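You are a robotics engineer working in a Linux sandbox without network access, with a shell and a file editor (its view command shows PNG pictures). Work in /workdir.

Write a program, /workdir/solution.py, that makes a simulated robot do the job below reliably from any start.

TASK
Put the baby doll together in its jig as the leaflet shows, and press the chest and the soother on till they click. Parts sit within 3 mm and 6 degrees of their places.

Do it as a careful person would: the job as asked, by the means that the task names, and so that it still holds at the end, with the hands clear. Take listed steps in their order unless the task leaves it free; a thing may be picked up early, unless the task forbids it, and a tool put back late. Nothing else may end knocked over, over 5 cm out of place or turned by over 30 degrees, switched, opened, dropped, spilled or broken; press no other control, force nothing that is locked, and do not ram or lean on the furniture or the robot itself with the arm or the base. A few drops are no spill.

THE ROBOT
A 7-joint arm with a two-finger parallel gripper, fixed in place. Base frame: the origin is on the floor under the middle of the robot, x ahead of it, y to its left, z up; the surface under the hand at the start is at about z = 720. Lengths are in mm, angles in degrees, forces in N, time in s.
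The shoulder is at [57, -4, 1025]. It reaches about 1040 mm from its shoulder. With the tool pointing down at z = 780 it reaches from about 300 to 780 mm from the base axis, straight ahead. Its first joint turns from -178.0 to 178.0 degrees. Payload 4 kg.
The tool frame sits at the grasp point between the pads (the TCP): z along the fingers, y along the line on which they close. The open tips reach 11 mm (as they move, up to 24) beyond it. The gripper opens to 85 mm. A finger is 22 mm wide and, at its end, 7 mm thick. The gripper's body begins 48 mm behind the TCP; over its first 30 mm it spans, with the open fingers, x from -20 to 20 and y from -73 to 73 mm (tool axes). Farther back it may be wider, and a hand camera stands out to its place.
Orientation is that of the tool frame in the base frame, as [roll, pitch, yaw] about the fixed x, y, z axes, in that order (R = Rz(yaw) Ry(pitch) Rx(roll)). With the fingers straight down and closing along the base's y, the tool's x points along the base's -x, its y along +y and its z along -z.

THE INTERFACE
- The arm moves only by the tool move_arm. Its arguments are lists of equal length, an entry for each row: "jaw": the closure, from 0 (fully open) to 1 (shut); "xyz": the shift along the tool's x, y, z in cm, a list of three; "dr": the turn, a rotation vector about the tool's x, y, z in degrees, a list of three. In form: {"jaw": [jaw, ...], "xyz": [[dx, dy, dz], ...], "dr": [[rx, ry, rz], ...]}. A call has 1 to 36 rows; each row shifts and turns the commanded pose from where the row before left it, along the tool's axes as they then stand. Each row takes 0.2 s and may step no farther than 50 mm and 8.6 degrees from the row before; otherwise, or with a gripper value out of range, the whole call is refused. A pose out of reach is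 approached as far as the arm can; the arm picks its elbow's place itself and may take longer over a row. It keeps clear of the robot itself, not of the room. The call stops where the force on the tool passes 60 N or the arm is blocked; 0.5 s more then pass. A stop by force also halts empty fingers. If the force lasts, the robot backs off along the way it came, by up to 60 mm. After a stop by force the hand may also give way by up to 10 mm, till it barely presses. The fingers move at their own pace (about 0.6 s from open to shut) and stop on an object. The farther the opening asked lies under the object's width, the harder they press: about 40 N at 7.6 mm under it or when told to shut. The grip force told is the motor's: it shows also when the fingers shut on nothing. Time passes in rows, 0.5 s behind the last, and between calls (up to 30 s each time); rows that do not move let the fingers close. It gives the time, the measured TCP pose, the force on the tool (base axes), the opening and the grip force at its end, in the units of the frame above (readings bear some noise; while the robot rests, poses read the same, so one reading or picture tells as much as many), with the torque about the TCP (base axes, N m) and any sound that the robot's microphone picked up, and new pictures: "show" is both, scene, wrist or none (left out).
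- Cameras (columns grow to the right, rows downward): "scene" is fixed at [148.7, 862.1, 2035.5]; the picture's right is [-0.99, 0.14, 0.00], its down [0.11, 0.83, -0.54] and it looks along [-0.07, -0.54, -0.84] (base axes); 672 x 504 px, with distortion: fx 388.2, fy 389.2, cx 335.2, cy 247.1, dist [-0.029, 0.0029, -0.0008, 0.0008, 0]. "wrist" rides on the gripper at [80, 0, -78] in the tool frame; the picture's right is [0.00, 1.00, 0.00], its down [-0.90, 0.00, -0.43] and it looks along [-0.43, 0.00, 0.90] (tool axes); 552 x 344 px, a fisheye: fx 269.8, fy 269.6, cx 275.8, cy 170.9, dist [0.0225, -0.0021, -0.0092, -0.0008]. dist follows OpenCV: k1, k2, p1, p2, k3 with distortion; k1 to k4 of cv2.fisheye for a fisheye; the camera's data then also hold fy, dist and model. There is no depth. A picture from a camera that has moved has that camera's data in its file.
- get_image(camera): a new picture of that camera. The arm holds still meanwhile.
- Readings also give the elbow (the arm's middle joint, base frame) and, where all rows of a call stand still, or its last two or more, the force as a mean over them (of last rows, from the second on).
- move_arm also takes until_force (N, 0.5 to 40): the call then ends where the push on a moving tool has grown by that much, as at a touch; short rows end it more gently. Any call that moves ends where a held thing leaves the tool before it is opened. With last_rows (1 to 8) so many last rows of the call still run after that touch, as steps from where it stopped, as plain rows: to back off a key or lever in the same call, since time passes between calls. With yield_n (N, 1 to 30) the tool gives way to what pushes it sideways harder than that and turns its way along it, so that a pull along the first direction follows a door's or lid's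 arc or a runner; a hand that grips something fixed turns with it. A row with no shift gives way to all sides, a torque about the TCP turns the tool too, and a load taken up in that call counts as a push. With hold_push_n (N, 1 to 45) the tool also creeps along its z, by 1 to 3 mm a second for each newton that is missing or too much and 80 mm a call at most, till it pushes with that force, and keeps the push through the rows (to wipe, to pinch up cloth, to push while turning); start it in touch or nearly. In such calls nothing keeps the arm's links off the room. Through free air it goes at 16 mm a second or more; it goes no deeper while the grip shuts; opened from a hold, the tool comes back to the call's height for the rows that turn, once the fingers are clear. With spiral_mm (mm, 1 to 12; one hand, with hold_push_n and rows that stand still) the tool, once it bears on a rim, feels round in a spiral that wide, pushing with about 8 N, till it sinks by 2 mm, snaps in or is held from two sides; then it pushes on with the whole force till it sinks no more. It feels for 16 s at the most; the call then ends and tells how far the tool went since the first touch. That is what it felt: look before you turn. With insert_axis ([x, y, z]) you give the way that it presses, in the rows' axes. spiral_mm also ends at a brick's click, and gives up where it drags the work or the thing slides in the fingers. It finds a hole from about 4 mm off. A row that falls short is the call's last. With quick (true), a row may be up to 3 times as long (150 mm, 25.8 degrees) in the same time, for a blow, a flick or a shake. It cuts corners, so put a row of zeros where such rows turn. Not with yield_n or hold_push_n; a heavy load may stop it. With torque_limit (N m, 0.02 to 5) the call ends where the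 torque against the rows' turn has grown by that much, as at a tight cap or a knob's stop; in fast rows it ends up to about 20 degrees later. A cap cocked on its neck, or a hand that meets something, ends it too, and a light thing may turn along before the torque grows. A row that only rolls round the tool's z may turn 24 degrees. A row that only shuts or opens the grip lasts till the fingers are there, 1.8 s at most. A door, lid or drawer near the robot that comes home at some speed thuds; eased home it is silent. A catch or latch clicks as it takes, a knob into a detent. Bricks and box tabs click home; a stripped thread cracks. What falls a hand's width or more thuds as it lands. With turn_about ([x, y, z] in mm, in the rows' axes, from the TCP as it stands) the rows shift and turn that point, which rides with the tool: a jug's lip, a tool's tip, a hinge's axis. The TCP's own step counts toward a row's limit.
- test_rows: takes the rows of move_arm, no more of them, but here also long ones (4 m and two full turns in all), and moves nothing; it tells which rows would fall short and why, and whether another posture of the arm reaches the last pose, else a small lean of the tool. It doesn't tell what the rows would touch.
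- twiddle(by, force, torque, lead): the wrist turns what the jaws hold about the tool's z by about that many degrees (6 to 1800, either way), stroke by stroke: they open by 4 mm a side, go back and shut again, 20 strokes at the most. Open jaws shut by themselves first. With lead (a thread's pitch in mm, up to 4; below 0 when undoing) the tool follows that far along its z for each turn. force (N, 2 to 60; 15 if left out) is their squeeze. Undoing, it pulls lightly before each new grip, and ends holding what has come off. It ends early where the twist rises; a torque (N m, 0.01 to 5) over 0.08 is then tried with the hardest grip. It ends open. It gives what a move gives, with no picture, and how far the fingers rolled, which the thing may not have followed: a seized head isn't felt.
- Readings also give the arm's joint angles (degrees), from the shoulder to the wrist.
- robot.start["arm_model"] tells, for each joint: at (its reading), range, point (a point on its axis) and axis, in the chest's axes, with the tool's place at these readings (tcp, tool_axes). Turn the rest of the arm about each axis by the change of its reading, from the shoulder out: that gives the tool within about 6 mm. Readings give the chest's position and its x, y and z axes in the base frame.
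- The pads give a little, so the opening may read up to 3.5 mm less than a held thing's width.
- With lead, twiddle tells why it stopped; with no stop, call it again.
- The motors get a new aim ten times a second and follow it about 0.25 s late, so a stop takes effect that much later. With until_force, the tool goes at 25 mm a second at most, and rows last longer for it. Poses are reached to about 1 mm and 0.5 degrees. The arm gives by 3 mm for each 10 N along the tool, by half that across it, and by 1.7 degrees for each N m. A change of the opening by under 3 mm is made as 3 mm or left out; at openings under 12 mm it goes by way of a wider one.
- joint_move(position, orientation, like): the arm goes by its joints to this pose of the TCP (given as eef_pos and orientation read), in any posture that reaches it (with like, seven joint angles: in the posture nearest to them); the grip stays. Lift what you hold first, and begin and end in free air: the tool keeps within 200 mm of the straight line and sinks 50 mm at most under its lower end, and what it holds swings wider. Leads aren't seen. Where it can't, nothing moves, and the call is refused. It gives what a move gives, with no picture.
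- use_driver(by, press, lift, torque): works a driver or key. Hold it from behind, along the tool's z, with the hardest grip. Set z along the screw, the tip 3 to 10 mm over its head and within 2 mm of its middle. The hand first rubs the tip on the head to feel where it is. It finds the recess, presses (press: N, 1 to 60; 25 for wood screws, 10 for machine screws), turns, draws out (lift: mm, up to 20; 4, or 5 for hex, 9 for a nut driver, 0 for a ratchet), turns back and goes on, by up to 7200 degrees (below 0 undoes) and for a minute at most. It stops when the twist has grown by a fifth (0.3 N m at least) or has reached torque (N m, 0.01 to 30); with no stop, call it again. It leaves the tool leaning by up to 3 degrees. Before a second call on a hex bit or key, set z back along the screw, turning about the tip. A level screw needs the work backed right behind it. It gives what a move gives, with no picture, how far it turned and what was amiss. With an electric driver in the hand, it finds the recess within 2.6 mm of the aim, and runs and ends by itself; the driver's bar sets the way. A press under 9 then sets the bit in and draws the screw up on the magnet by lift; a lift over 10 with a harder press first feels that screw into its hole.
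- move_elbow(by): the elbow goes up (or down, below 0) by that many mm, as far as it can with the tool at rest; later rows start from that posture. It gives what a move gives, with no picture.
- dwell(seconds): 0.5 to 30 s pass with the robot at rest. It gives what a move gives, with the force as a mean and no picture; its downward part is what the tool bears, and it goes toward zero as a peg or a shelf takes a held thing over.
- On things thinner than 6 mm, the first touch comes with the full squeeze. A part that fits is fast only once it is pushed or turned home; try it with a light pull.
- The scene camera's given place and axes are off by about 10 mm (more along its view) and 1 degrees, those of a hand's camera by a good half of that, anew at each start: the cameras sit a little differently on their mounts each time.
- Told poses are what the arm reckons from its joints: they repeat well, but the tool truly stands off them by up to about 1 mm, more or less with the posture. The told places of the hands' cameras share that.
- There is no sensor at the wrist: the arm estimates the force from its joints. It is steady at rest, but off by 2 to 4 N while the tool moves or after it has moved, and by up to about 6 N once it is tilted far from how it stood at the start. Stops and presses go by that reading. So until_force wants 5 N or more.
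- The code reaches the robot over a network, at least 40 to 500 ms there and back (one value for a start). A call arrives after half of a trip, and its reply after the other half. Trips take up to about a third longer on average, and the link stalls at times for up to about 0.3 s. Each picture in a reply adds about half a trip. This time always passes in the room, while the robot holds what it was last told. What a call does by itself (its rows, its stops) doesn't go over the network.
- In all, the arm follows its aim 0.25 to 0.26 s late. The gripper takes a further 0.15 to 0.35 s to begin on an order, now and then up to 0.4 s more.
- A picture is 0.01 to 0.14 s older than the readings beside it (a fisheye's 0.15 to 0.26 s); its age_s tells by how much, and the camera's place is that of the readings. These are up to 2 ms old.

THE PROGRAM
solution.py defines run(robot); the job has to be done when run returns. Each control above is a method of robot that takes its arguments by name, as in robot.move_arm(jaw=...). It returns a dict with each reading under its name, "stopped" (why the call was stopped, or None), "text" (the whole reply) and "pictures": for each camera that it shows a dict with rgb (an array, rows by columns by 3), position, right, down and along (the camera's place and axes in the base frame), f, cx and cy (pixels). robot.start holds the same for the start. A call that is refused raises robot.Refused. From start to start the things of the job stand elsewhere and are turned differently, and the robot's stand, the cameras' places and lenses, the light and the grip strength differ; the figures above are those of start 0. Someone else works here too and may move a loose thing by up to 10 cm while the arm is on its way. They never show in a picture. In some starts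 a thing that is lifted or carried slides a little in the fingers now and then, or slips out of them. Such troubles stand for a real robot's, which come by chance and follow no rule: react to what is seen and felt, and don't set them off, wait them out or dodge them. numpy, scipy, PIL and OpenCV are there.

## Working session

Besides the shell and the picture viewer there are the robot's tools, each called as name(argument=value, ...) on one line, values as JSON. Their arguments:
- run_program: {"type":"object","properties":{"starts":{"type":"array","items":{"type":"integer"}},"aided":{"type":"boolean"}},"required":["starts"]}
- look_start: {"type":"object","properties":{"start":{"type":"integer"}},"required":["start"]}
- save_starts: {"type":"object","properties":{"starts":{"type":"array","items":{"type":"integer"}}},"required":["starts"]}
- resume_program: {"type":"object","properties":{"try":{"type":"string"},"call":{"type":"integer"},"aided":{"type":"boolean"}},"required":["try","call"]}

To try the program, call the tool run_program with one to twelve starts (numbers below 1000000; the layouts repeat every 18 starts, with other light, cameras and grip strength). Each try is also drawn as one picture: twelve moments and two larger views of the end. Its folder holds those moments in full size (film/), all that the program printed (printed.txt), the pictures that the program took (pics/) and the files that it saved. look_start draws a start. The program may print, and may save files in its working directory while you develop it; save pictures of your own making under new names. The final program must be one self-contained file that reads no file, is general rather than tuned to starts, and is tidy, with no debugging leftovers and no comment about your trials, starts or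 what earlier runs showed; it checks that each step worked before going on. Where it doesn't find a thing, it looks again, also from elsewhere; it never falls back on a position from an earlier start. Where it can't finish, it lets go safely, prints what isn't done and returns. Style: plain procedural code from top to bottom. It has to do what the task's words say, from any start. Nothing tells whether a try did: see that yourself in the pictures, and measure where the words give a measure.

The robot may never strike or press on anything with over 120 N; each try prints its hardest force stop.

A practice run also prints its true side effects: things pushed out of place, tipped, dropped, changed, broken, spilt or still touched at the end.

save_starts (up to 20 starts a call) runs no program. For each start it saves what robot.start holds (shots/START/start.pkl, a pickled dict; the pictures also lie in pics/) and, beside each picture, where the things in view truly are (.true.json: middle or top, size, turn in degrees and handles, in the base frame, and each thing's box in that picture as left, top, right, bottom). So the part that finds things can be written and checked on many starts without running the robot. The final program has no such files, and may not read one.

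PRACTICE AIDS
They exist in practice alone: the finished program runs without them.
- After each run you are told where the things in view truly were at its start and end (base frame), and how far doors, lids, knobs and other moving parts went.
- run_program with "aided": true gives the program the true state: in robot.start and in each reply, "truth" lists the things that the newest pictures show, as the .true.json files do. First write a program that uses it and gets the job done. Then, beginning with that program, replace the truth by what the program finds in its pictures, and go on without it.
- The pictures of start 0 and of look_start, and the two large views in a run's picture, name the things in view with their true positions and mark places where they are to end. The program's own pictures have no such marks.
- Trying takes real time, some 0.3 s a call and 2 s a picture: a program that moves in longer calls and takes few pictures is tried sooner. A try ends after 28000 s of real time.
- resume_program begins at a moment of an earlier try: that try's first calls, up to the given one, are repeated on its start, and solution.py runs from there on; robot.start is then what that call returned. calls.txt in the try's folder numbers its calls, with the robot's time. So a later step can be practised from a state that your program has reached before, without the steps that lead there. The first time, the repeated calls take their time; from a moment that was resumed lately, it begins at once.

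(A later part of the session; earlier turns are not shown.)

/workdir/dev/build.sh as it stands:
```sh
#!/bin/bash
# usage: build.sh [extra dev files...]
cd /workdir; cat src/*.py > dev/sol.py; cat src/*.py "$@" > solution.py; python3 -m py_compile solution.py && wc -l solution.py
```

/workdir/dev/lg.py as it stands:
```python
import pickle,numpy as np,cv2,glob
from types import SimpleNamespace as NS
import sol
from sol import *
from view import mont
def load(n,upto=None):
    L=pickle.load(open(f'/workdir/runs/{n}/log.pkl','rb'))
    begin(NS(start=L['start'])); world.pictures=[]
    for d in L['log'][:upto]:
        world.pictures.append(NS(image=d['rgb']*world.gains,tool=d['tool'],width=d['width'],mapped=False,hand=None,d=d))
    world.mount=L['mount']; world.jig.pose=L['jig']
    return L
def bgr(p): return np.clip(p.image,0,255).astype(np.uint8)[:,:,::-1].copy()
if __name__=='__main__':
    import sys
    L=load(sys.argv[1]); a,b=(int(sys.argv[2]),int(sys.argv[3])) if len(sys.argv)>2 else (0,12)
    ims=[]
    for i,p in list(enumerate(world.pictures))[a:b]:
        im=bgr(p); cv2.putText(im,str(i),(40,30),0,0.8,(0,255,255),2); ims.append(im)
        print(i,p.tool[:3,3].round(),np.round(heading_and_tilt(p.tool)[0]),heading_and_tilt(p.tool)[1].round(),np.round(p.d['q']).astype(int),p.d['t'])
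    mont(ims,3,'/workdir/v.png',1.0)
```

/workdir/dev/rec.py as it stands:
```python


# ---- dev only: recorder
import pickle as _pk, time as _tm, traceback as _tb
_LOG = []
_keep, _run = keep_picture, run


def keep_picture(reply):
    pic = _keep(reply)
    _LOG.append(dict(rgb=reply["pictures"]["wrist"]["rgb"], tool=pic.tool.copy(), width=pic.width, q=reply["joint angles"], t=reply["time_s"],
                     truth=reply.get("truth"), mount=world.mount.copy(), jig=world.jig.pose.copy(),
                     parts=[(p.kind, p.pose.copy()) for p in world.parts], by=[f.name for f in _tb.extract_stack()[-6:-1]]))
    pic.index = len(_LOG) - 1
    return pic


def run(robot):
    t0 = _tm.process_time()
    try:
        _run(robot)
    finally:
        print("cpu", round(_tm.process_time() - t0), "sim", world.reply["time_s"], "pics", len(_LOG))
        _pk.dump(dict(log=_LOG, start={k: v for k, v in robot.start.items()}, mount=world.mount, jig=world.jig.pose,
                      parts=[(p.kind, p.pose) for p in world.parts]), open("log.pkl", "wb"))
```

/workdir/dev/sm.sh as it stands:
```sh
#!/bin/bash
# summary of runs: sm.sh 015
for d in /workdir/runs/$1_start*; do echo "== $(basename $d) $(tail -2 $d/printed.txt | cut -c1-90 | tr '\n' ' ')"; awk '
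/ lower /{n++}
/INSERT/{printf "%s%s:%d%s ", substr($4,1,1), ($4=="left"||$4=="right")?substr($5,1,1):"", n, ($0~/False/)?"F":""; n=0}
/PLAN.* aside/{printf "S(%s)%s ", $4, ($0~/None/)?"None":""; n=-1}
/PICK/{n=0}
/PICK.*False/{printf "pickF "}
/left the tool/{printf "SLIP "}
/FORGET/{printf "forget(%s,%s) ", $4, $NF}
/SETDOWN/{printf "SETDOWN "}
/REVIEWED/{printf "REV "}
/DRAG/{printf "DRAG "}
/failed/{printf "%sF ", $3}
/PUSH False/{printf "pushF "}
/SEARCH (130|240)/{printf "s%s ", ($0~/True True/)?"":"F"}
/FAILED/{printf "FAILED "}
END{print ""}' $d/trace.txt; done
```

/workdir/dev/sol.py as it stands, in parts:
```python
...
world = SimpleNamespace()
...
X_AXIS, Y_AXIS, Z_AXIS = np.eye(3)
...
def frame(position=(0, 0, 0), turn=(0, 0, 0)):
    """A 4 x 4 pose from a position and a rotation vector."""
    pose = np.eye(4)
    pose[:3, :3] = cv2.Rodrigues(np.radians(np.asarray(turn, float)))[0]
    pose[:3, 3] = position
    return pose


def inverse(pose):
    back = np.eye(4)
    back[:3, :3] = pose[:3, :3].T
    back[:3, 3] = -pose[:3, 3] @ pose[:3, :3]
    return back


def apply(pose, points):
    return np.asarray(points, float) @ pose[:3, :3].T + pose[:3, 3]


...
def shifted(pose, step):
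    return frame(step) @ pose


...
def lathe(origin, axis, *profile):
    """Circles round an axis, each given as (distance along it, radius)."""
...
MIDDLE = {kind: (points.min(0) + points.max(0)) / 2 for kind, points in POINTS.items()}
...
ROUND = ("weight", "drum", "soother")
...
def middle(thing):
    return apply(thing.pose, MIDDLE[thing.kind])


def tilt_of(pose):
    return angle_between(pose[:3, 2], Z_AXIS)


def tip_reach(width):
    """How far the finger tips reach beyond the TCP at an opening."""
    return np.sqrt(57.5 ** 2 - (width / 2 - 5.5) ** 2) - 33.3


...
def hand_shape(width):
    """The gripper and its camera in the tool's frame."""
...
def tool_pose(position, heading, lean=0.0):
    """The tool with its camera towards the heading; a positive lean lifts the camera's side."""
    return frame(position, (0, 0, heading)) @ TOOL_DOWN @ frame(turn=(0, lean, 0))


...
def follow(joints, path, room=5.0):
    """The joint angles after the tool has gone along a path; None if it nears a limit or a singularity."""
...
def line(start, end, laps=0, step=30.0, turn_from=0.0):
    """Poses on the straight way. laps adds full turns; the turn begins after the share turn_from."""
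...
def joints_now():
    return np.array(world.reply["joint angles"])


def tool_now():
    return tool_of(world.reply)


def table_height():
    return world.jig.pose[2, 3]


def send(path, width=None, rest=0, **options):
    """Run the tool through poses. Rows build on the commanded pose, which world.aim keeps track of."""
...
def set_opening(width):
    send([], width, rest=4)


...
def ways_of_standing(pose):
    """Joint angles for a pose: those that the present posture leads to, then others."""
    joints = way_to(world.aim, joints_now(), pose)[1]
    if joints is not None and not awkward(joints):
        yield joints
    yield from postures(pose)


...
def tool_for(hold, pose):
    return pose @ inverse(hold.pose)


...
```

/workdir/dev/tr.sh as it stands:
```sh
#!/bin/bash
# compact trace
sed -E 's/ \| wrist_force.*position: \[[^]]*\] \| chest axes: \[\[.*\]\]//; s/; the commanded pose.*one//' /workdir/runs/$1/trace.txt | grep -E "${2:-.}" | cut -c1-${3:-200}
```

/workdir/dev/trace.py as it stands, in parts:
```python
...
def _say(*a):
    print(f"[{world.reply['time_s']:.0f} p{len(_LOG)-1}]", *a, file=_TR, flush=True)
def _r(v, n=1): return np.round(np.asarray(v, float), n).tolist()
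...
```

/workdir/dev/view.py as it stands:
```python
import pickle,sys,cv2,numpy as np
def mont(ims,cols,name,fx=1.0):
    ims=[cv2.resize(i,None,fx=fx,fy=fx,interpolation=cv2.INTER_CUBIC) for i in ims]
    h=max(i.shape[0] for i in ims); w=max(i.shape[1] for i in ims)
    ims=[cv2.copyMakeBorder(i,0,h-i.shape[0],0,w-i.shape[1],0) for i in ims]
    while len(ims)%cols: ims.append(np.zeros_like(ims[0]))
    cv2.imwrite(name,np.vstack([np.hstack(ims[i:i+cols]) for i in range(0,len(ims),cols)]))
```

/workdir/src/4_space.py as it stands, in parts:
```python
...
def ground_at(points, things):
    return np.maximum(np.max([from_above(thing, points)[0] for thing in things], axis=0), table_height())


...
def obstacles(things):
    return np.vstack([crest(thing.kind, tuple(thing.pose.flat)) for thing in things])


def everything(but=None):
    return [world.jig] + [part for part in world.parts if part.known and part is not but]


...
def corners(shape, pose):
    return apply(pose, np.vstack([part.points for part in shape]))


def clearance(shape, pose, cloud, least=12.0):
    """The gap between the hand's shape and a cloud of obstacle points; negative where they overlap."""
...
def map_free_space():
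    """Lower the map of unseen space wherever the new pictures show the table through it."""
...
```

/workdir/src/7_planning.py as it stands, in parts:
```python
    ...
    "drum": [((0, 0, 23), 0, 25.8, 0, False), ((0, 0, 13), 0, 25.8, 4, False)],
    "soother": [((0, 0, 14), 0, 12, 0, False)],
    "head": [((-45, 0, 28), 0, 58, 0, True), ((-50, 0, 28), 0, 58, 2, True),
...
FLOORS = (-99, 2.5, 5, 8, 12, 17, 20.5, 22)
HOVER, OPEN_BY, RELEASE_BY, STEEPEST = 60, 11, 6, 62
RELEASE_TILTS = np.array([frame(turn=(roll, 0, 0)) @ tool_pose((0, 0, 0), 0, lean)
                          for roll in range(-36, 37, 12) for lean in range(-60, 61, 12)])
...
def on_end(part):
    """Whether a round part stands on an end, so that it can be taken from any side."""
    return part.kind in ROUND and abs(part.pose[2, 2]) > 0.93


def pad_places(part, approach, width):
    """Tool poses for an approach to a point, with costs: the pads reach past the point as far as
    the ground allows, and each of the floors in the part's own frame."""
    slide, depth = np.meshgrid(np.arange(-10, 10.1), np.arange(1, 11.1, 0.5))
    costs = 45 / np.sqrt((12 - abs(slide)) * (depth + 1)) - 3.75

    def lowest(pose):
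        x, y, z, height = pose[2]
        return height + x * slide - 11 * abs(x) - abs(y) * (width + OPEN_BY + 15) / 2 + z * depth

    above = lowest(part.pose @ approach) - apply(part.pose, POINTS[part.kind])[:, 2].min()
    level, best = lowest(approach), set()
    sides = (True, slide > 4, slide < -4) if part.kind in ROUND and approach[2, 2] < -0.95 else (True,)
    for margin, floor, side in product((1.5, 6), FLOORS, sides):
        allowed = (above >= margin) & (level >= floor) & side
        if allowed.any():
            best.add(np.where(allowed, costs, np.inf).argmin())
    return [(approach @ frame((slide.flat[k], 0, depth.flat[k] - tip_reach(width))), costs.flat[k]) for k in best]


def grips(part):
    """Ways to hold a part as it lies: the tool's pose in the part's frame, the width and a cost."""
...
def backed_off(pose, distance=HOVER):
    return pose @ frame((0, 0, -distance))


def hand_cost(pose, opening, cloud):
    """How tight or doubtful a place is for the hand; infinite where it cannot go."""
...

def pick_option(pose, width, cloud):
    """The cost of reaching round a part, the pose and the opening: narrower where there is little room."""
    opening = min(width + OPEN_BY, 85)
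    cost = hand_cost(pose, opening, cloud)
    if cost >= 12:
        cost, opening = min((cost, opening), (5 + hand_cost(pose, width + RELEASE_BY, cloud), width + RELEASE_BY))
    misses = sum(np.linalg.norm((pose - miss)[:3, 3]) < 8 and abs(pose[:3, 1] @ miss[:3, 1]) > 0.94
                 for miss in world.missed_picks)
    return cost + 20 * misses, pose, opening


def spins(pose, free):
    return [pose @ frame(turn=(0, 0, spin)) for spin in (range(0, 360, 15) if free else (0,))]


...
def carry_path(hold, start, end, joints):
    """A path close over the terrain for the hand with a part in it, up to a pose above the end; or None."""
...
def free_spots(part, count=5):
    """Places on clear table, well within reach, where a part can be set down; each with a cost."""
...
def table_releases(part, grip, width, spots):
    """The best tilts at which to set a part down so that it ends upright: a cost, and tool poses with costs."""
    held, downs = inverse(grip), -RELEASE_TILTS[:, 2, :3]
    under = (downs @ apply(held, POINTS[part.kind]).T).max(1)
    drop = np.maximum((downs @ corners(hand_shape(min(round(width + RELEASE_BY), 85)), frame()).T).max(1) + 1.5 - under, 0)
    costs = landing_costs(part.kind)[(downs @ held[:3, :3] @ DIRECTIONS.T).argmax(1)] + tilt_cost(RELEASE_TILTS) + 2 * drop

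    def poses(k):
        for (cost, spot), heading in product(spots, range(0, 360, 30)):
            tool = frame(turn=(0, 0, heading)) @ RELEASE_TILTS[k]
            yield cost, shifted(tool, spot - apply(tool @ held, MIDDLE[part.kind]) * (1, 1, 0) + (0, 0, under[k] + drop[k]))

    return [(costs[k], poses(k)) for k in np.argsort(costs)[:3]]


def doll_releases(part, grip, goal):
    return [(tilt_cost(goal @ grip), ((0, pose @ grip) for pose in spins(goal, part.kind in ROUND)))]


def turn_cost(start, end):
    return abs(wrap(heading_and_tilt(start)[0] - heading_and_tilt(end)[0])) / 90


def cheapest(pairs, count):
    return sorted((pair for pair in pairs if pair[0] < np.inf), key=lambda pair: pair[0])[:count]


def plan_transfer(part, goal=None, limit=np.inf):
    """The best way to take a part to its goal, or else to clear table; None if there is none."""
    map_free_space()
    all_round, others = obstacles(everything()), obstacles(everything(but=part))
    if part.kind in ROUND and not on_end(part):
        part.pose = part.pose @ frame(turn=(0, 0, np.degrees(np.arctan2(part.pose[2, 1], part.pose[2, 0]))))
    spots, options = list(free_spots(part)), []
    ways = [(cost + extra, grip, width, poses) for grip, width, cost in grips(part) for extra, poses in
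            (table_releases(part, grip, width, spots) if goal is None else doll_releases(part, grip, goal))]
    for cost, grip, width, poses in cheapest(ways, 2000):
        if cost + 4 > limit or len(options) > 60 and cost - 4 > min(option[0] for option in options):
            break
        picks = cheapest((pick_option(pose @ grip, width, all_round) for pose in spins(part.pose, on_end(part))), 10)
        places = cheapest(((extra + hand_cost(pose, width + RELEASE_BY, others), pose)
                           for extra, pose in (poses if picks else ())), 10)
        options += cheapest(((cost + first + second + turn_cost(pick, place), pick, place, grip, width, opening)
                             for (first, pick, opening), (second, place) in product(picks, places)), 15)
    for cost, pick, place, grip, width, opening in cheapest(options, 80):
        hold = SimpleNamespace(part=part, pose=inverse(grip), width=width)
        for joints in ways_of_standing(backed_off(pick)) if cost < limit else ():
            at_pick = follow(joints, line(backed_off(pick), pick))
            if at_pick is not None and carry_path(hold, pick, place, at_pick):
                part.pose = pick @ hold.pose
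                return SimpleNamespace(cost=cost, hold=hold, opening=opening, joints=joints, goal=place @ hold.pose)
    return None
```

```bash
cd /workdir && cat dev/t5.py && python3 - <<'E'
def sub(f,a,b):
    s=open(f).read(); assert s.count(a)==1,(f,a,s.count(a)); open(f,'w').write(s.replace(a,b))
f='src/7_planning.py'
sub(f,'''"soother": [((0, 0, 14), 0, 12, 0, False)],''','''"soother": [((0, 0, 13), 0, 12, 0, False), ((0, 0, 5.5), 0, 14, 8, False)],''')
sub(f,'''    the ground allows, and each of the floors in the part's own frame."""''','''    the ground allows, and each of the floors in the part's own frame. Small parts, which may stand
    in tight spots, are also taken with the pads' edges and corners."""''')
sub(f,'''    level, best = lowest(approach), set()
''','''    level, lattice = lowest(approach), (slide % 4 == 0) & np.isin(depth, (1.5, 3.5, 6))
    best = set(np.flatnonzero(lattice & (above >= 1.5) & (part.kind in ROUND)))
''')
s=open(f).read()
a=s.index('def pick_option('); b=s.index('def spins(')
s=s[:a]+'''def pick_option(pose, width, all_round, others):
    """The cost of closing on a part, the pose and the opening: narrower where there is little room."""
    opening, cost = min(width + OPEN_BY, 85), hand_cost(pose, width, others)
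    if cost < np.inf:
        wide = hand_cost(pose, opening, all_round)
        narrow = np.inf if wide < 12 else 5 + hand_cost(pose, width + RELEASE_BY, all_round)
        cost, opening = max(cost, min(wide, narrow)), opening if wide <= narrow else width + RELEASE_BY
    misses = sum(np.linalg.norm((pose - miss)[:3, 3]) < 3 and pose[:3, 1] @ miss[:3, 1] > 0.99
                 for miss in world.missed_picks)
    return cost + 15 * misses, pose, opening


'''+s[b:]
a=s.index('def plan_transfer(')
s=s[:a]+'''def transfer_options(part, goal, limit):
    """The cheapest pairs of tool poses at which to take a part and to let it go."""
    all_round, others = obstacles(everything()), obstacles(everything(but=part))
    spots, options = list(free_spots(part)), []
    ways = [(cost, grip, width, table_releases(part, grip, width, spots) if goal is None
             else doll_releases(part, grip, goal)) for grip, width, cost in grips(part)]
    for cost, grip, width, releases in sorted(ways, key=lambda way: way[0] + way[3][0][0]):
        if cost + releases[0][0] + 2 * LEAST_HAND_COST > limit:
            break
        picks = cheapest((pick_option(pose @ grip, width, all_round, others)
                          for pose in spins(part.pose, on_end(part))), 10)
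        for landing, poses in releases:
            if picks and cost + landing + picks[0][0] + LEAST_HAND_COST < limit:
                places = cheapest(((extra + hand_cost(pose, width + RELEASE_BY, others), pose)
                                   for extra, pose in poses), 10)
                options += cheapest(((cost + landing + first + second + turn_cost(pick, place), pick, place, grip,
                                      width, opening) for (first, pick, opening), (second, place)
                                     in product(picks, places)), 12)
        options = cheapest((option for option in options if option[0] < limit), 80)
        if len(options) == 80:
            limit = options[-1][0] + 0.01
    return options


def plan_transfer(part, goal=None, limit=np.inf):
    """The best way to take a part to its goal, or else to clear table; None if there is none."""
    map_free_space()
    if part.kind in ROUND and not on_end(part):
        part.pose = part.pose @ frame(turn=(0, 0, np.degrees(np.arctan2(part.pose[2, 1], part.pose[2, 0]))))
    for cost, pick, place, grip, width, opening in transfer_options(part, goal, limit):
        hold = SimpleNamespace(part=part, pose=inverse(grip), width=width)
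        for joints in ways_of_standing(backed_off(pick)):
            at_pick = follow(joints, line(backed_off(pick), pick))
            if at_pick is not None and carry_path(hold, pick, place, at_pick):
                part.pose = pick @ hold.pose
                return SimpleNamespace(cost=cost, hold=hold, opening=opening, joints=joints, goal=place @ hold.pose)
    return None
'''
s=s.replace('''HOVER, OPEN_BY, RELEASE_BY, STEEPEST = 60, 11, 6, 62
''','''HOVER, OPEN_BY, RELEASE_BY, STEEPEST, LEAST_HAND_COST = 60, 11, 6, 62, 1.9
''')
open(f,'w').write(s)
E
dev/build.sh dev/rec.py dev/trace.py; nproc
```

```text
from d5 import *
import os,sol
def setup(n):
    L=load(n); f=f'/tmp/{n}.pkl'
    if os.path.exists(f):
        world.mount,world.jig.pose,ps=pickle.load(open(f,'rb'))
        for p,(pose,lv) in zip(world.parts,ps): p.pose,p.level,p.known=pose,lv,True
    else:
        recal(L); pics=world.pictures[1:]
        search(world.parts,pics,middle(world.jig),480,False) or search([p for p in world.parts if not p.known],pics,middle(world.jig),480,True)
        for p in world.parts:
            v=best_views(pics,middle(p),3)
            if not(refit(p,v) and p.level): search([p],v,middle(p),130,True); refit(p,v)
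            if p.kind in('weight','drum') and p.pose[2,2]<0: flip(p)
        pickle.dump((world.mount,world.jig.pose,[(p.pose,p.level) for p in world.parts]),open(f,'wb'))
    world.reply=dict(world.reply); world.reply['joint angles']=L['log'][-1]['q']; world.aim=L['log'][-1]['tool']
    return L
def desc(pl): return f"{pl.cost:.0f}/{angle_between(tool_for(pl.hold,pl.hold.part.pose)[:3,2],-Z_AXIS):.0f}"
if __name__=='__main__':
  for n in RUNS[int(sys.argv[1])::2]:
    setup(n); out=[]; t0=time.time()
    def fake(plan,into):
        p=plan.hold.part; out.append(('' if into else 'S:')+p.kind[0]+p.kind.split()[-1][0]+desc(plan)+('' if into or tilt_of(plan.goal)<1 else f'(t{tilt_of(plan.goal):.0f})'))
        p.pose=plan.goal; p.level=not into
        if not into: p.pose=turned(p.pose,turn_between(p.pose[:3,2],Z_AXIS),middle(p)); p.pose[2,3]=table_height()
        return True
    sol.transfer=fake; sol.inspect=lambda p: True
    for p in world.parts:
        p.set_down=False
        for a in range(4):
            advance(p,30+6*a)
            if p.placed: break
        else: out.append('FAIL '+p.kind); p.pose=goal_of(p); p.placed=True
    print(n[-2:],*out,round(time.time()-t0),flush=True)
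1981 solution.py
2
```

```bash
cd /workdir/dev && cat > h4.py <<'E'
from lg import *
import time,sys
L=load('016_start1',18); d=L['log'][18]; world.mount=d['mount']; world.jig.pose=d['jig']
for p,(k,pose) in zip(world.parts,d['parts']): p.pose=pose; p.known=True
world.reply=dict(world.reply); world.reply['joint angles']=L['log'][17]['q']; world.aim=L['log'][17]['tool']
so=world.parts[10]; J=world.jig.pose
def show(name,goal=None):
    t=time.time(); pl=plan_transfer(so,goal)
    if pl is None: return print(name,'None',round(time.time()-t))
    pick=tool_for(pl.hold,so.pose); g=inverse(pl.hold.pose); w=pl.hold.width
    tip=apply(g,(0,0,tip_reach(w))); cp=apply(pl.hold.pose,(0,0,13))
    print(name,f"cost {pl.cost:.0f} tilt {180-tilt_of(pick):.0f} contact in tool {cp[0]:.0f},{tip_reach(w)-cp[2]:.1f} w {w} open {pl.opening} gaps {clearance(hand_shape(round(pl.opening)),pick,obstacles(everything())):.1f} {clearance(hand_shape(round(w)),pick,obstacles(everything(so))):.1f} goal tilt {tilt_of(pl.goal):.0f} {time.time()-t:.0f}s",flush=True)
if sys.argv[1]=='0':
    show('wedged')
    so.pose=J@frame((-41.7,-27.7,20.6),(180,0,0)); show('upside')
    so.pose=J@frame((-18,28.4,4.6)); show('channel')
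    so.pose=J@frame((10,0,11.9)); show('pad')
    so.pose=frame((520,200,720.7)); show('table'); 
    so.pose=frame((520,200,736.7),(180,0,0)); show('table upside'); 
    so.pose=frame((520,200,728.5),(0,98,0)); show('table lying'); 
    so.pose=L['log'][78]['parts'][10][1]; show('lying on pad')
else:
    rng=np.random.default_rng(1); n=0
    while n<14:
        x,y=rng.uniform(-100,120),rng.uniform(-80,80)
        ring=apply(J,lathe(np.array((x,y,0)),Z_AXIS,(0,6.3),(0,3)))
        h=ground_at(ring,[world.jig])-table_height()
        near=ground_at(apply(J,lathe(np.array((x,y,0)),Z_AXIS,(0,13))),[world.jig])-table_height()
        if h.max()>5 or near.max()<12: continue
        n+=1; so.pose=J@frame((x,y,4.6)); show(f'{x:.0f},{y:.0f}')
E
(python3 h4.py 0 > /tmp/a.txt &  python3 h4.py 1 > /tmp/b.txt; wait); cat /tmp/a.txt /tmp/b.txt
```

```text
wedged cost 46 tilt 18 contact in tool 8,1.5 w 12 open 23 gaps 2.7 0.7 goal tilt 0 4s
upside cost 165 tilt 36 contact in tool -12,-4.6 w 14 open 25 gaps 1.7 1.8 goal tilt 120 4s
channel cost 32 tilt 0 contact in tool 5,4.5 w 12 open 18 gaps 1.3 1.2 goal tilt 0 7s
pad cost 19 tilt 0 contact in tool 0,7.5 w 12 open 23 gaps 5.5 5.5 goal tilt 0 10s
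table cost 14 tilt 0 contact in tool 0,11.0 w 12 open 23 gaps 5.5 11.9 goal tilt 0 7s
table upside cost 146 tilt 36 contact in tool 4,-4.6 w 14 open 25 gaps 5.9 6.7 goal tilt 108 5s
table lying cost 58 tilt 26 contact in tool 4,1.5 w 12 open 23 gaps 3.7 5.3 goal tilt 12 2s
lying on pad cost 112 tilt 2 contact in tool -1,-0.8 w 14 open 25 gaps 1.4 1.0 goal tilt 48 1s
37,44 cost 26 tilt 0 contact in tool -8,6.0 w 12 open 23 gaps 2.9 2.6 goal tilt 0 12s
1,-70 cost 20 tilt 0 contact in tool -5,7.5 w 12 open 23 gaps 4.0 3.9 goal tilt 0 7s
30,-38 cost 26 tilt 0 contact in tool 0,4.5 w 12 open 23 gaps 1.0 1.3 goal tilt 0 9s
12,40 cost 29 tilt 0 contact in tool -5,4.5 w 12 open 23 gaps 1.5 1.5 goal tilt 0 7s
-53,22 cost 39 tilt 24 contact in tool -8,1.5 w 12 open 23 gaps 1.5 1.8 goal tilt 0 6s
82,-54 cost 19 tilt 0 contact in tool 5,7.5 w 12 open 23 gaps 5.5 5.5 goal tilt 0 8s
52,-51 cost 19 tilt 0 contact in tool 5,7.5 w 12 open 23 gaps 4.5 4.5 goal tilt 0 7s
-76,-47 cost 33 tilt 24 contact in tool 8,6.0 w 12 open 23 gaps 1.3 3.1 goal tilt 0 8s
11,46 cost 27 tilt 0 contact in tool 0,4.5 w 12 open 23 gaps 1.4 1.6 goal tilt 0 7s
-73,37 cost 23 tilt 0 contact in tool 5,7.5 w 12 open 23 gaps 4.0 2.4 goal tilt 0 8s
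38,31 cost 33 tilt 12 contact in tool 8,1.5 w 12 open 23 gaps 2.4 2.2 goal tilt 0 7s
32,-34 cost 27 tilt 0 contact in tool 8,3.5 w 12 open 23 gaps 2.5 2.2 goal tilt 0 8s
19,44 cost 23 tilt 0 contact in tool -4,6.0 w 12 open 23 gaps 2.6 2.6 goal tilt 0 7s
-1,73 cost 24 tilt 0 contact in tool -5,10.0 w 12 open 23 gaps 2.3 2.3 goal tilt 0 7s
```

```bash
cd /workdir && python3 - <<'E'
def sub(f,a,b):
    s=open(f).read(); assert s.count(a)==1,(f,a,s.count(a)); open(f,'w').write(s.replace(a,b))
f='src/7_planning.py'
sub(f,'''            yield cost, shifted(tool, spot''','''            yield cost - spots[0][0], shifted(tool, spot''')
sub(f,'''return [(costs[k], poses(k)) for k''','''return [(costs[k] + spots[0][0], poses(k)) for k''')
sub(f,'''(slide % 4 == 0) & np.isin(depth, (1.5, 3.5, 6))''','''(slide % 2 == 0) & np.isin(depth, (1.5, 2.5, 4, 6))''')
sub(f,'''(part.kind in ROUND)))''','''(part.kind == "soother")))''')
sub(f,'''Small parts, which may stand
    in tight spots, are also taken''','''The soother, which may stand
    in a tight spot, is also taken''')
E
dev/build.sh dev/rec.py dev/trace.py; cd dev; (python3 h4.py 0 > /tmp/a.txt &  python3 h4.py 1 > /tmp/b.txt; wait); cat /tmp/a.txt /tmp/b.txt
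```

```text
1981 solution.py
wedged cost 46 tilt 18 contact in tool 8,1.5 w 12 open 23 gaps 2.7 0.7 goal tilt 0 7s
upside cost 165 tilt 36 contact in tool -12,-3.6 w 14 open 25 gaps 1.7 1.8 goal tilt 120 7s
channel cost 32 tilt 0 contact in tool 5,4.5 w 12 open 18 gaps 1.3 1.2 goal tilt 0 9s
pad cost 19 tilt 0 contact in tool 0,7.5 w 12 open 23 gaps 5.5 5.5 goal tilt 0 2s
table cost 14 tilt 0 contact in tool 0,11.0 w 12 open 23 gaps 5.5 11.9 goal tilt 0 2s
table upside cost 146 tilt 36 contact in tool 2,-4.6 w 14 open 25 gaps 5.7 5.4 goal tilt 108 2s
table lying cost 58 tilt 26 contact in tool 4,1.5 w 12 open 23 gaps 3.7 5.3 goal tilt 12 1s
lying on pad cost 112 tilt 2 contact in tool -1,-0.8 w 14 open 25 gaps 1.4 1.0 goal tilt 48 1s
37,44 cost 26 tilt 0 contact in tool -8,6.0 w 12 open 23 gaps 2.9 2.6 goal tilt 0 10s
1,-70 cost 20 tilt 0 contact in tool -5,7.5 w 12 open 23 gaps 4.0 3.9 goal tilt 0 4s
30,-38 cost 26 tilt 0 contact in tool 0,4.5 w 12 open 23 gaps 1.0 1.3 goal tilt 0 8s
12,40 cost 27 tilt 0 contact in tool -6,4.0 w 12 open 23 gaps 2.4 2.5 goal tilt 0 7s
-53,22 cost 39 tilt 24 contact in tool -8,1.5 w 12 open 23 gaps 1.5 1.8 goal tilt 0 10s
82,-54 cost 19 tilt 0 contact in tool 5,7.5 w 12 open 23 gaps 5.5 5.5 goal tilt 0 4s
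52,-51 cost 19 tilt 0 contact in tool 5,7.5 w 12 open 23 gaps 4.5 4.5 goal tilt 0 4s
-76,-47 cost 33 tilt 24 contact in tool 8,6.0 w 12 open 23 gaps 1.3 3.1 goal tilt 0 11s
11,46 cost 27 tilt 0 contact in tool 0,4.5 w 12 open 23 gaps 1.4 1.6 goal tilt 0 7s
-73,37 cost 23 tilt 0 contact in tool 5,7.5 w 12 open 23 gaps 4.0 2.4 goal tilt 0 5s
38,31 cost 32 tilt 12 contact in tool 8,2.5 w 12 open 23 gaps 2.4 1.6 goal tilt 0 9s
32,-34 cost 26 tilt 0 contact in tool -6,4.0 w 12 open 23 gaps 1.6 1.6 goal tilt 0 8s
19,44 cost 23 tilt 0 contact in tool -4,6.0 w 12 open 23 gaps 2.6 2.6 goal tilt 0 5s
-1,73 cost 24 tilt 0 contact in tool -5,10.0 w 12 open 23 gaps 2.3 2.3 goal tilt 0 4s
```

```bash
cd /workdir/dev && cat > h5.py <<'E'
from lg import *
import time,sys
L=load('016_start1',18); d=L['log'][18]; world.mount=d['mount']; world.jig.pose=d['jig']
for p,(k,pose) in zip(world.parts,d['parts']): p.pose=pose; p.known=True
so=world.parts[10]; J=world.jig.pose; so.pose=shifted(so.pose,(0.6,0.4,0))
cl=obstacles([world.jig]); cl=cl[np.linalg.norm(cl-middle(so),axis=1)<60]
res=[]; w=12; zs=np.arange(6.5,15.01,0.25)
fing=lambda w: hand_shape(w)[:6]
for spin in range(0,180,10):
  for lean in range(-60,61,12):
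    for slide in range(-10,11,2):
      best=None
      for depth in (1.5,2.5,4,5.5,7):
        g=frame((0,0,13),(0,0,spin))@tool_pose((0,0,0),0,lean)@frame((slide,0,depth-tip_reach(w)))
        T=so.pose@g
        if 180-tilt_of(T)>62: break
        gap=min(clearance(fing(12),T,cl,3),clearance(fing(19),T,cl,3))
        if gap<1.0: break
        a=apply(inverse(g),np.outer(zs,Z_AXIS)); ov=0.25*np.sum((abs(a[:,0])<10.5)&(a[:,2]<tip_reach(w)-0.3))
        best=(ov,round(gap,1),spin,lean,slide,depth,round(180-tilt_of(T)),(inverse(J)@T)[:3,1].round(2).tolist())
      if best: res.append(best)
for r in sorted(res,reverse=True)[:25]: print(r)
E
python3 h5.py
```

```text
(np.float64(4.5), np.float64(1.8), 10, 60, 8, 1.5, 44, [0.98, 0.19, 0.09])
(np.float64(4.5), np.float64(1.4), 0, 60, 8, 1.5, 45, [0.99, 0.02, 0.14])
(np.float64(4.5), np.float64(1.4), 0, 60, 6, 1.5, 45, [0.99, 0.02, 0.14])
(np.float64(4.25), np.float64(1.7), 0, -12, -8, 2.5, 29, [0.99, 0.02, 0.14])
(np.float64(4.25), np.float64(1.7), 0, -12, -10, 2.5, 29, [0.99, 0.02, 0.14])
(np.float64(4.25), np.float64(1.4), 10, -12, -10, 2.5, 29, [0.98, 0.19, 0.09])
(np.float64(4.0), np.float64(1.3), 10, 48, 8, 1.5, 32, [0.98, 0.19, 0.09])
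(np.float64(4.0), np.float64(1.3), 10, 48, 6, 1.5, 32, [0.98, 0.19, 0.09])
(np.float64(3.25), np.float64(1.9), 0, -24, -10, 4, 40, [0.99, 0.02, 0.14])
(np.float64(3.25), np.float64(1.2), 10, -24, -10, 4, 41, [0.98, 0.19, 0.09])
(np.float64(3.0), np.float64(1.9), 10, -36, -10, 4, 53, [0.98, 0.19, 0.09])
(np.float64(3.0), np.float64(1.0), 0, -36, -10, 5.5, 52, [0.99, 0.02, 0.14])
(np.float64(2.75), np.float64(1.8), 10, 60, 10, 1.5, 44, [0.98, 0.19, 0.09])
(np.float64(2.75), np.float64(1.4), 0, 60, 10, 1.5, 45, [0.99, 0.02, 0.14])
(np.float64(2.75), np.float64(1.3), 10, 48, 10, 1.5, 32, [0.98, 0.19, 0.09])
```

```bash
cd /workdir && cat > dev/drop.py <<'E'


# ---- dev only: lets each part fall once on its way
_carry, _dropped = carry, set()
_KINDS = None
def carry(hold, goal):
    rng = np.random.default_rng(int(abs(world.lens["f"] * 1e3)) + len(_dropped))
    if id(hold.part) in _dropped or (_KINDS and hold.part.kind not in _KINDS):
        return _carry(hold, goal)
    _dropped.add(id(hold.part))
    path = carry_path(hold, world.aim, tool_for(hold, goal), joints_now())
    if path is None:
        return False
    send(path[:int(rng.uniform(0.15, 0.95) * len(path)) + 1])
    jaw = world.jaw
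    _say("DROP", hold.part.kind, _r(apply(tool_now() @ hold.pose, MIDDLE[hold.part.kind]), 0))
    set_opening(min(hold.width + 5, 85)); set_opening(85 * (1 - jaw))
    return False
E
sed -i 's|^/DRAG/|/ DROP /{printf "\\n   DROP(%s) ", $4}\n/DRAG/|' dev/sm.sh; dev/build.sh dev/rec.py dev/trace.py
```

```text
1981 solution.py
```

run_program(starts=[1,19,15], aided=true)

```text
start 1: the program ran to its end; ended at 932 s after 438 calls; force stops 0; side effects: none; picture: runs/017_start1/film.png
truly, at the start (base frame, mm): doll back middle [586.0, 179.0, 732.0], turned -108.0 degrees; right doll leg middle [494.0, -154.0, 736.0], turned 61.0 degrees; right doll arm middle [764.0, 151.0, 729.0], turned -171.0 degrees; left doll leg middle [607.0, -259.0, 736.0], turned -105.0 degrees; left doll arm middle [686.0, 180.0, 729.0], turned 98.0 degrees; doll head middle [559.0, 40.0, 750.0], turned 11.0 degrees; steel weight middle [753.0, -30.0, 733.0], turned 37.0 degrees; steel weight middle [550.0, -227.0, 733.0], turned -158.0 degrees; voice drum middle [715.0, -144.0, 738.0], turned -58.0 degrees; doll chest middle [621.0, 305.0, 728.0], turned 65.0 degrees; soother middle [686.0, -24.0, 734.0], turned 151.0 degrees
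truly, at the end (base frame, mm): doll back middle [658.0, -57.0, 745.0], turned -89.0 degrees; right doll leg middle [638.0, -132.0, 752.0], turned -90.0 degrees; right doll arm middle [610.0, -21.0, 748.0], turned -90.0 degrees; left doll leg middle [677.0, -132.0, 752.0], turned -90.0 degrees; left doll arm middle [705.0, -21.0, 748.0], turned -89.0 degrees; doll head middle [658.0, 10.0, 756.0], turned -90.0 degrees; doll chest middle [658.0, -57.0, 760.0], turned -89.0 degrees; soother middle [658.0, -2.0, 786.0], turned 136.0 degrees; leaflet middle [917.0, -47.0, 853.0], turned -89.0 degrees; parts holder middle [738.0, -295.0, 726.0], turned -90.0 degrees; headboard middle [648.0, -445.0, 773.0], turned -90.0 degrees; footboard middle [648.0, -495.0, 773.0], turned -90.0 degrees
The doll is together; the chest and the soother have clicked.
cpu 65 sim 932.3 pics 135

start 19: the program ran to its end; ended at 1093 s after 558 calls; force stops 0; side effects: none; picture: runs/017_start19/film.png
truly, at the start (base frame, mm): doll back middle [586.0, 179.0, 732.0], turned -108.0 degrees; right doll leg middle [494.0, -154.0, 736.0], turned 61.0 degrees; right doll arm middle [764.0, 151.0, 729.0], turned -171.0 degrees; left doll leg middle [607.0, -259.0, 736.0], turned -105.0 degrees; left doll arm middle [686.0, 180.0, 729.0], turned 98.0 degrees; doll head middle [559.0, 40.0, 750.0], turned 11.0 degrees; steel weight middle [550.0, -227.0, 733.0], turned -158.0 degrees; voice drum middle [715.0, -144.0, 738.0], turned -58.0 degrees; doll chest middle [621.0, 305.0, 728.0], turned 65.0 degrees; soother middle [686.0, -24.0, 734.0], turned 151.0 degrees
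truly, at the end (base frame, mm): doll back middle [658.0, -57.0, 745.0], turned -91.0 degrees; right doll leg middle [637.0, -132.0, 752.0], turned -91.0 degrees; right doll arm middle [611.0, -21.0, 748.0], turned -88.0 degrees; left doll leg middle [677.0, -132.0, 752.0], turned -90.0 degrees; left doll arm middle [706.0, -22.0, 748.0], turned -93.0 degrees; doll head middle [659.0, 11.0, 756.0], turned -90.0 degrees; doll chest middle [658.0, -57.0, 760.0], turned -90.0 degrees; soother middle [659.0, -1.0, 786.0], turned 167.0 degrees; leaflet middle [917.0, -47.0, 853.0], turned -89.0 degrees; parts holder middle [738.0, -295.0, 726.0], turned -90.0 degrees
The doll is together; the chest and the soother have clicked.
cpu 76 sim 1092.8 pics 154

start 15: the program ran to its end; ended at 1325 s after 565 calls; force stops 0; side effects: none; picture: runs/017_start15/film.png
truly, at the start (base frame, mm): doll back middle [743.0, 327.0, 732.0], turned -134.0 degrees; right doll leg middle [759.0, 12.0, 736.0], turned -78.0 degrees; right doll arm middle [492.0, 319.0, 729.0], turned 114.0 degrees; left doll leg middle [610.0, -196.0, 736.0], turned -60.0 degrees; left doll arm middle [445.0, -11.0, 729.0], turned 165.0 degrees; doll head middle [583.0, 353.0, 750.0], turned 77.0 degrees; steel weight middle [640.0, 23.0, 745.0], turned 26.0 degrees; steel weight middle [705.0, -109.0, 733.0], turned 103.0 degrees; voice drum middle [521.0, -243.0, 733.0], turned 91.0 degrees; doll chest middle [483.0, 162.0, 728.0], turned 58.0 degrees; soother middle [516.0, -69.0, 728.0], turned -91.0 degrees
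truly, at the end (base frame, mm): doll back middle [613.0, 213.0, 733.0], turned 11.0 degrees; right doll leg middle [689.0, 210.0, 737.0], turned 15.0 degrees; right doll arm middle [582.0, 164.0, 736.0], turned -2.0 degrees; left doll leg middle [682.0, 248.0, 733.0], turned 21.0 degrees; left doll arm middle [569.0, 252.0, 733.0], turned 11.0 degrees; doll head middle [549.0, 193.0, 748.0], turned 11.0 degrees; doll chest middle [614.0, 213.0, 749.0], turned 11.0 degrees; soother middle [554.0, 219.0, 727.0], turned 17.0 degrees; leaflet middle [909.0, 29.0, 853.0], turned -90.0 degrees; parts holder middle [747.0, -185.0, 726.0], turned -84.0 degrees
truly, parts that move: brown carton right bottom flap turns from 90 (shut) to 0 (open) degrees: -0 at the start, -0 to -0 on the way, -0 at the end
Not done: not in place: soother.
cpu 137 sim 1325.1 pics 159
```

```bash
cd /workdir && dev/sm.sh 017; dev/tr.sh 017_start15 "." 200 | awk '/DONE chest/,0' | grep -v "fit " | head -60
```

```text
== 017_start1 The doll is together; the chest and the soother have clicked. cpu 65 sim 932.3 pics 135 
s S(soother) SLIP CARRYF forget(back,let_go) s REV b:1 w:1 w:1 d:1 rl:1 ll:1 ra:1 la:1 h:1 c:1 s:2 
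== 017_start15 Not done: not in place: soother. cpu 137 sim 1325.1 pics 159 
s s S(weight) b:1 w:1 w:1 d:1 rl:1 ll:1 ra:1 la:1 h:1 c:1 s:5F s:4F CARRYF CARRYF CARRYF SETDOWN REV s pushF pushF pushF pushF s:4F CARRYF CARRYF CARRYF CARRYF SLIP CARRYF SETDOWN forget(soother,let_go) sF forget(soother,examine) sF REV sF forget(soother,examine) sF FAILED 
== 017_start19 The doll is together; the chest and the soother have clicked. cpu 76 sim 1092.8 pics 154 
s S(soother) b:1 w:1 w:1 d:1 rl:1 SLIP CARRYF forget(left,let_go) s REV ll:1 ra:1 la:1 h:1 rl:4F rl:4F SETDOWN REV rl:1 ll:1 c:1 s:2 
[818 p103] DONE chest
[835 p107] EXAM soother True level at [516.0, -69.0, 728.0] tilt 0
[835 p107] PLAN soother doll 3.0s cost 6 pick [516.0, -69.0, 753.0] h-90 t0 grip [0.0, 0.0, 32.7] place [658.0, 99.0, 811.0] h-91 t0 parttilt 0
[850 p108] PICK soother True w 12.3 f 33.7
[864 p109]   send lower STOP stopped in row 12: the force on the tool changed by as much  ['heard: snap'] at [659.0, 99.0, 814.0] F [1.4, 0.9, -0.2] w 12.3
[864 p109]   lower [0.4, -0.3, 2.91] F [1.4, 0.9, -0.2] w 12.3
[871 p109]   lower [0.45, 0.77, 3.82] F [0.1, -0.4, 1.4] w 12.3
[877 p109]   lower [0.07, 0.11, 4.11] F [0.5, 1.3, -0.1] w 12.3
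[884 p109]   lower [-0.32, 0.87, 4.02] F [1.5, 0.0, 0.8] w 12.3
[885 p109] INSERT soother False [-0.52, 0.36, 6.52] ray [-0.01, 0.6, -0.8]
[893 p110]   lower [0.33, 0.09, 5.71] F [0.7, 0.1, -0.5] w 12.3
[899 p110]   lower [-0.23, 0.52, 5.51] F [3.0, 1.7, 0.9] w 12.3
[906 p110]   lower [-0.16, 0.4, 5.41] F [0.9, -0.8, -1.1] w 12.3
[912 p110]   lower [0.04, 0.17, 5.62] F [1.4, 0.6, 0.4] w 12.3
[914 p110] INSERT soother False [-0.58, 0.76, 8.22] ray [-0.01, 0.6, -0.8]
[919 p110] CARRY failed
[923 p110] CARRY failed
[927 p110] CARRY failed
[930 p110]   send g STOP  ['heard: pop'] at [499.0, 170.0, 774.0] F [-1.1, 0.2, 0.8] w 12.0
[937 p110]   lower [-0.14, -1.19, 1.39] F [-1.1, 2.2, 1.4] w 12.0
[937 p110] SETDOWN soother
[951 p112] REVIEWED soother
[965 p115] SEARCH 130 True True 3s soother True t101 ERR [-0.2, -0.1, -1.1] yaw  truetilt 98
[965 p115] EXAM soother True  at [499.0, 155.0, 726.0] tilt 102
[965 p115] PLAN soother doll 2.0s cost 36 pick [500.0, 137.0, 744.0] h93 t54 grip [21.5, 0.0, 21.6] place [658.0, 77.0, 800.0] h-91 t48 parttilt 0
[990 p116] PICK soother True w 12.3 f 33.7
[1006 p117]   lower [1.05, -0.19, -3.29] F [2.0, 0.7, 0.4] w 12.3
[1012 p117] PUSH False [658.4, 75.9, 788.9] [1.8, -0.2, -1.4]
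[1020 p117]   lower [0.37, 0.14, -3.4] F [0.5, 1.1, 0.5] w 12.3
[1026 p117] PUSH False [657.0, 75.7, 790.0] [0.6, -0.3, -0.7]
[1035 p117]   lower [0.57, -0.67, -2.5] F [0.5, -0.5, -0.3] w 12.3
[1041 p117] PUSH False [658.2, 74.7, 791.7] [-0.8, 0.2, -0.6]
[1049 p117]   lower [1.03, -0.34, -1.4] F [0.8, -0.8, -2.1] w 12.3
[1055 p117] PUSH False [659.2, 74.5, 793.1] [1.8, -1.9, -0.9]
[1056 p117] INSERT soother False [1.23, -2.11, -4.63] ray [0.0, 1.0, -0.06]
[1066 p118] CARRY failed
[1070 p118] CARRY failed
[1073 p118] CARRY failed
[1077 p118] CARRY failed
[1083 p118]   send g STOP stopped in row 24: the held thing left the tool; the command [] at [555.0, 229.0, 766.0] F [-1.0, -0.4, 0.1] w 0.0
[1083 p118] CARRY failed
[1083 p118] SETDOWN soother
[1083 p118] FORGET soother let_go
[1100 p121] SEARCH 130 True False 2s soother False t72 ERR [5.8, 13.5, 13.8] yaw  truetilt 98
[1100 p121] FORGET soother examine
[1112 p124] SEARCH 240 True False 7s soother False t72 
[1144 p130] SEARCH 480 False False 2s soother False t72 ERR [5.8, 13.5, 13.8] yaw  truetilt 98
[1144 p130] SEARCH 480 True False 9s soother False t72 ERR [5.8, 13.5, 13.8] yaw  truetilt 98
[1185 p137] SEARCH 480 False False 3s soother False t72 ERR [5.8, 13.5, 13.8] yaw  truetilt 98
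[1185 p137] SEARCH 480 True False 11s soother False t72 ERR [5.8, 13.5, 13.8] yaw  truetilt 98
[1185 p137] EXAM soother False  at [560.0, 232.0, 741.0] tilt 72
[1206 p139] REVIEWED soother
[1221 p142] SEARCH 130 True False 2s soother False t72 ERR [5.8, 13.5, 13.8] yaw  truetilt 98
[1221 p142] FORGET soother examine
[1233 p145] SEARCH 240 True False 7s soother False t72 
[1267 p151] SEARCH 480 False False 2s soother False t72 ERR [5.8, 13.5, 13.8] yaw  truetilt 98
[1267 p151] SEARCH 480 True False 10s soother False t72 ERR [5.8, 13.5, 13.8] yaw  truetilt 98
[1309 p158] SEARCH 480 False False 4s soother False t72 ERR [5.8, 13.5, 13.8] yaw  truetilt 98
[1309 p158] SEARCH 480 True False 12s soother False t72 ERR [5.8, 13.5, 13.8] yaw  truetilt 98
[1309 p158] EXAM soother False  at [560.0, 232.0, 741.0] tilt 72
```

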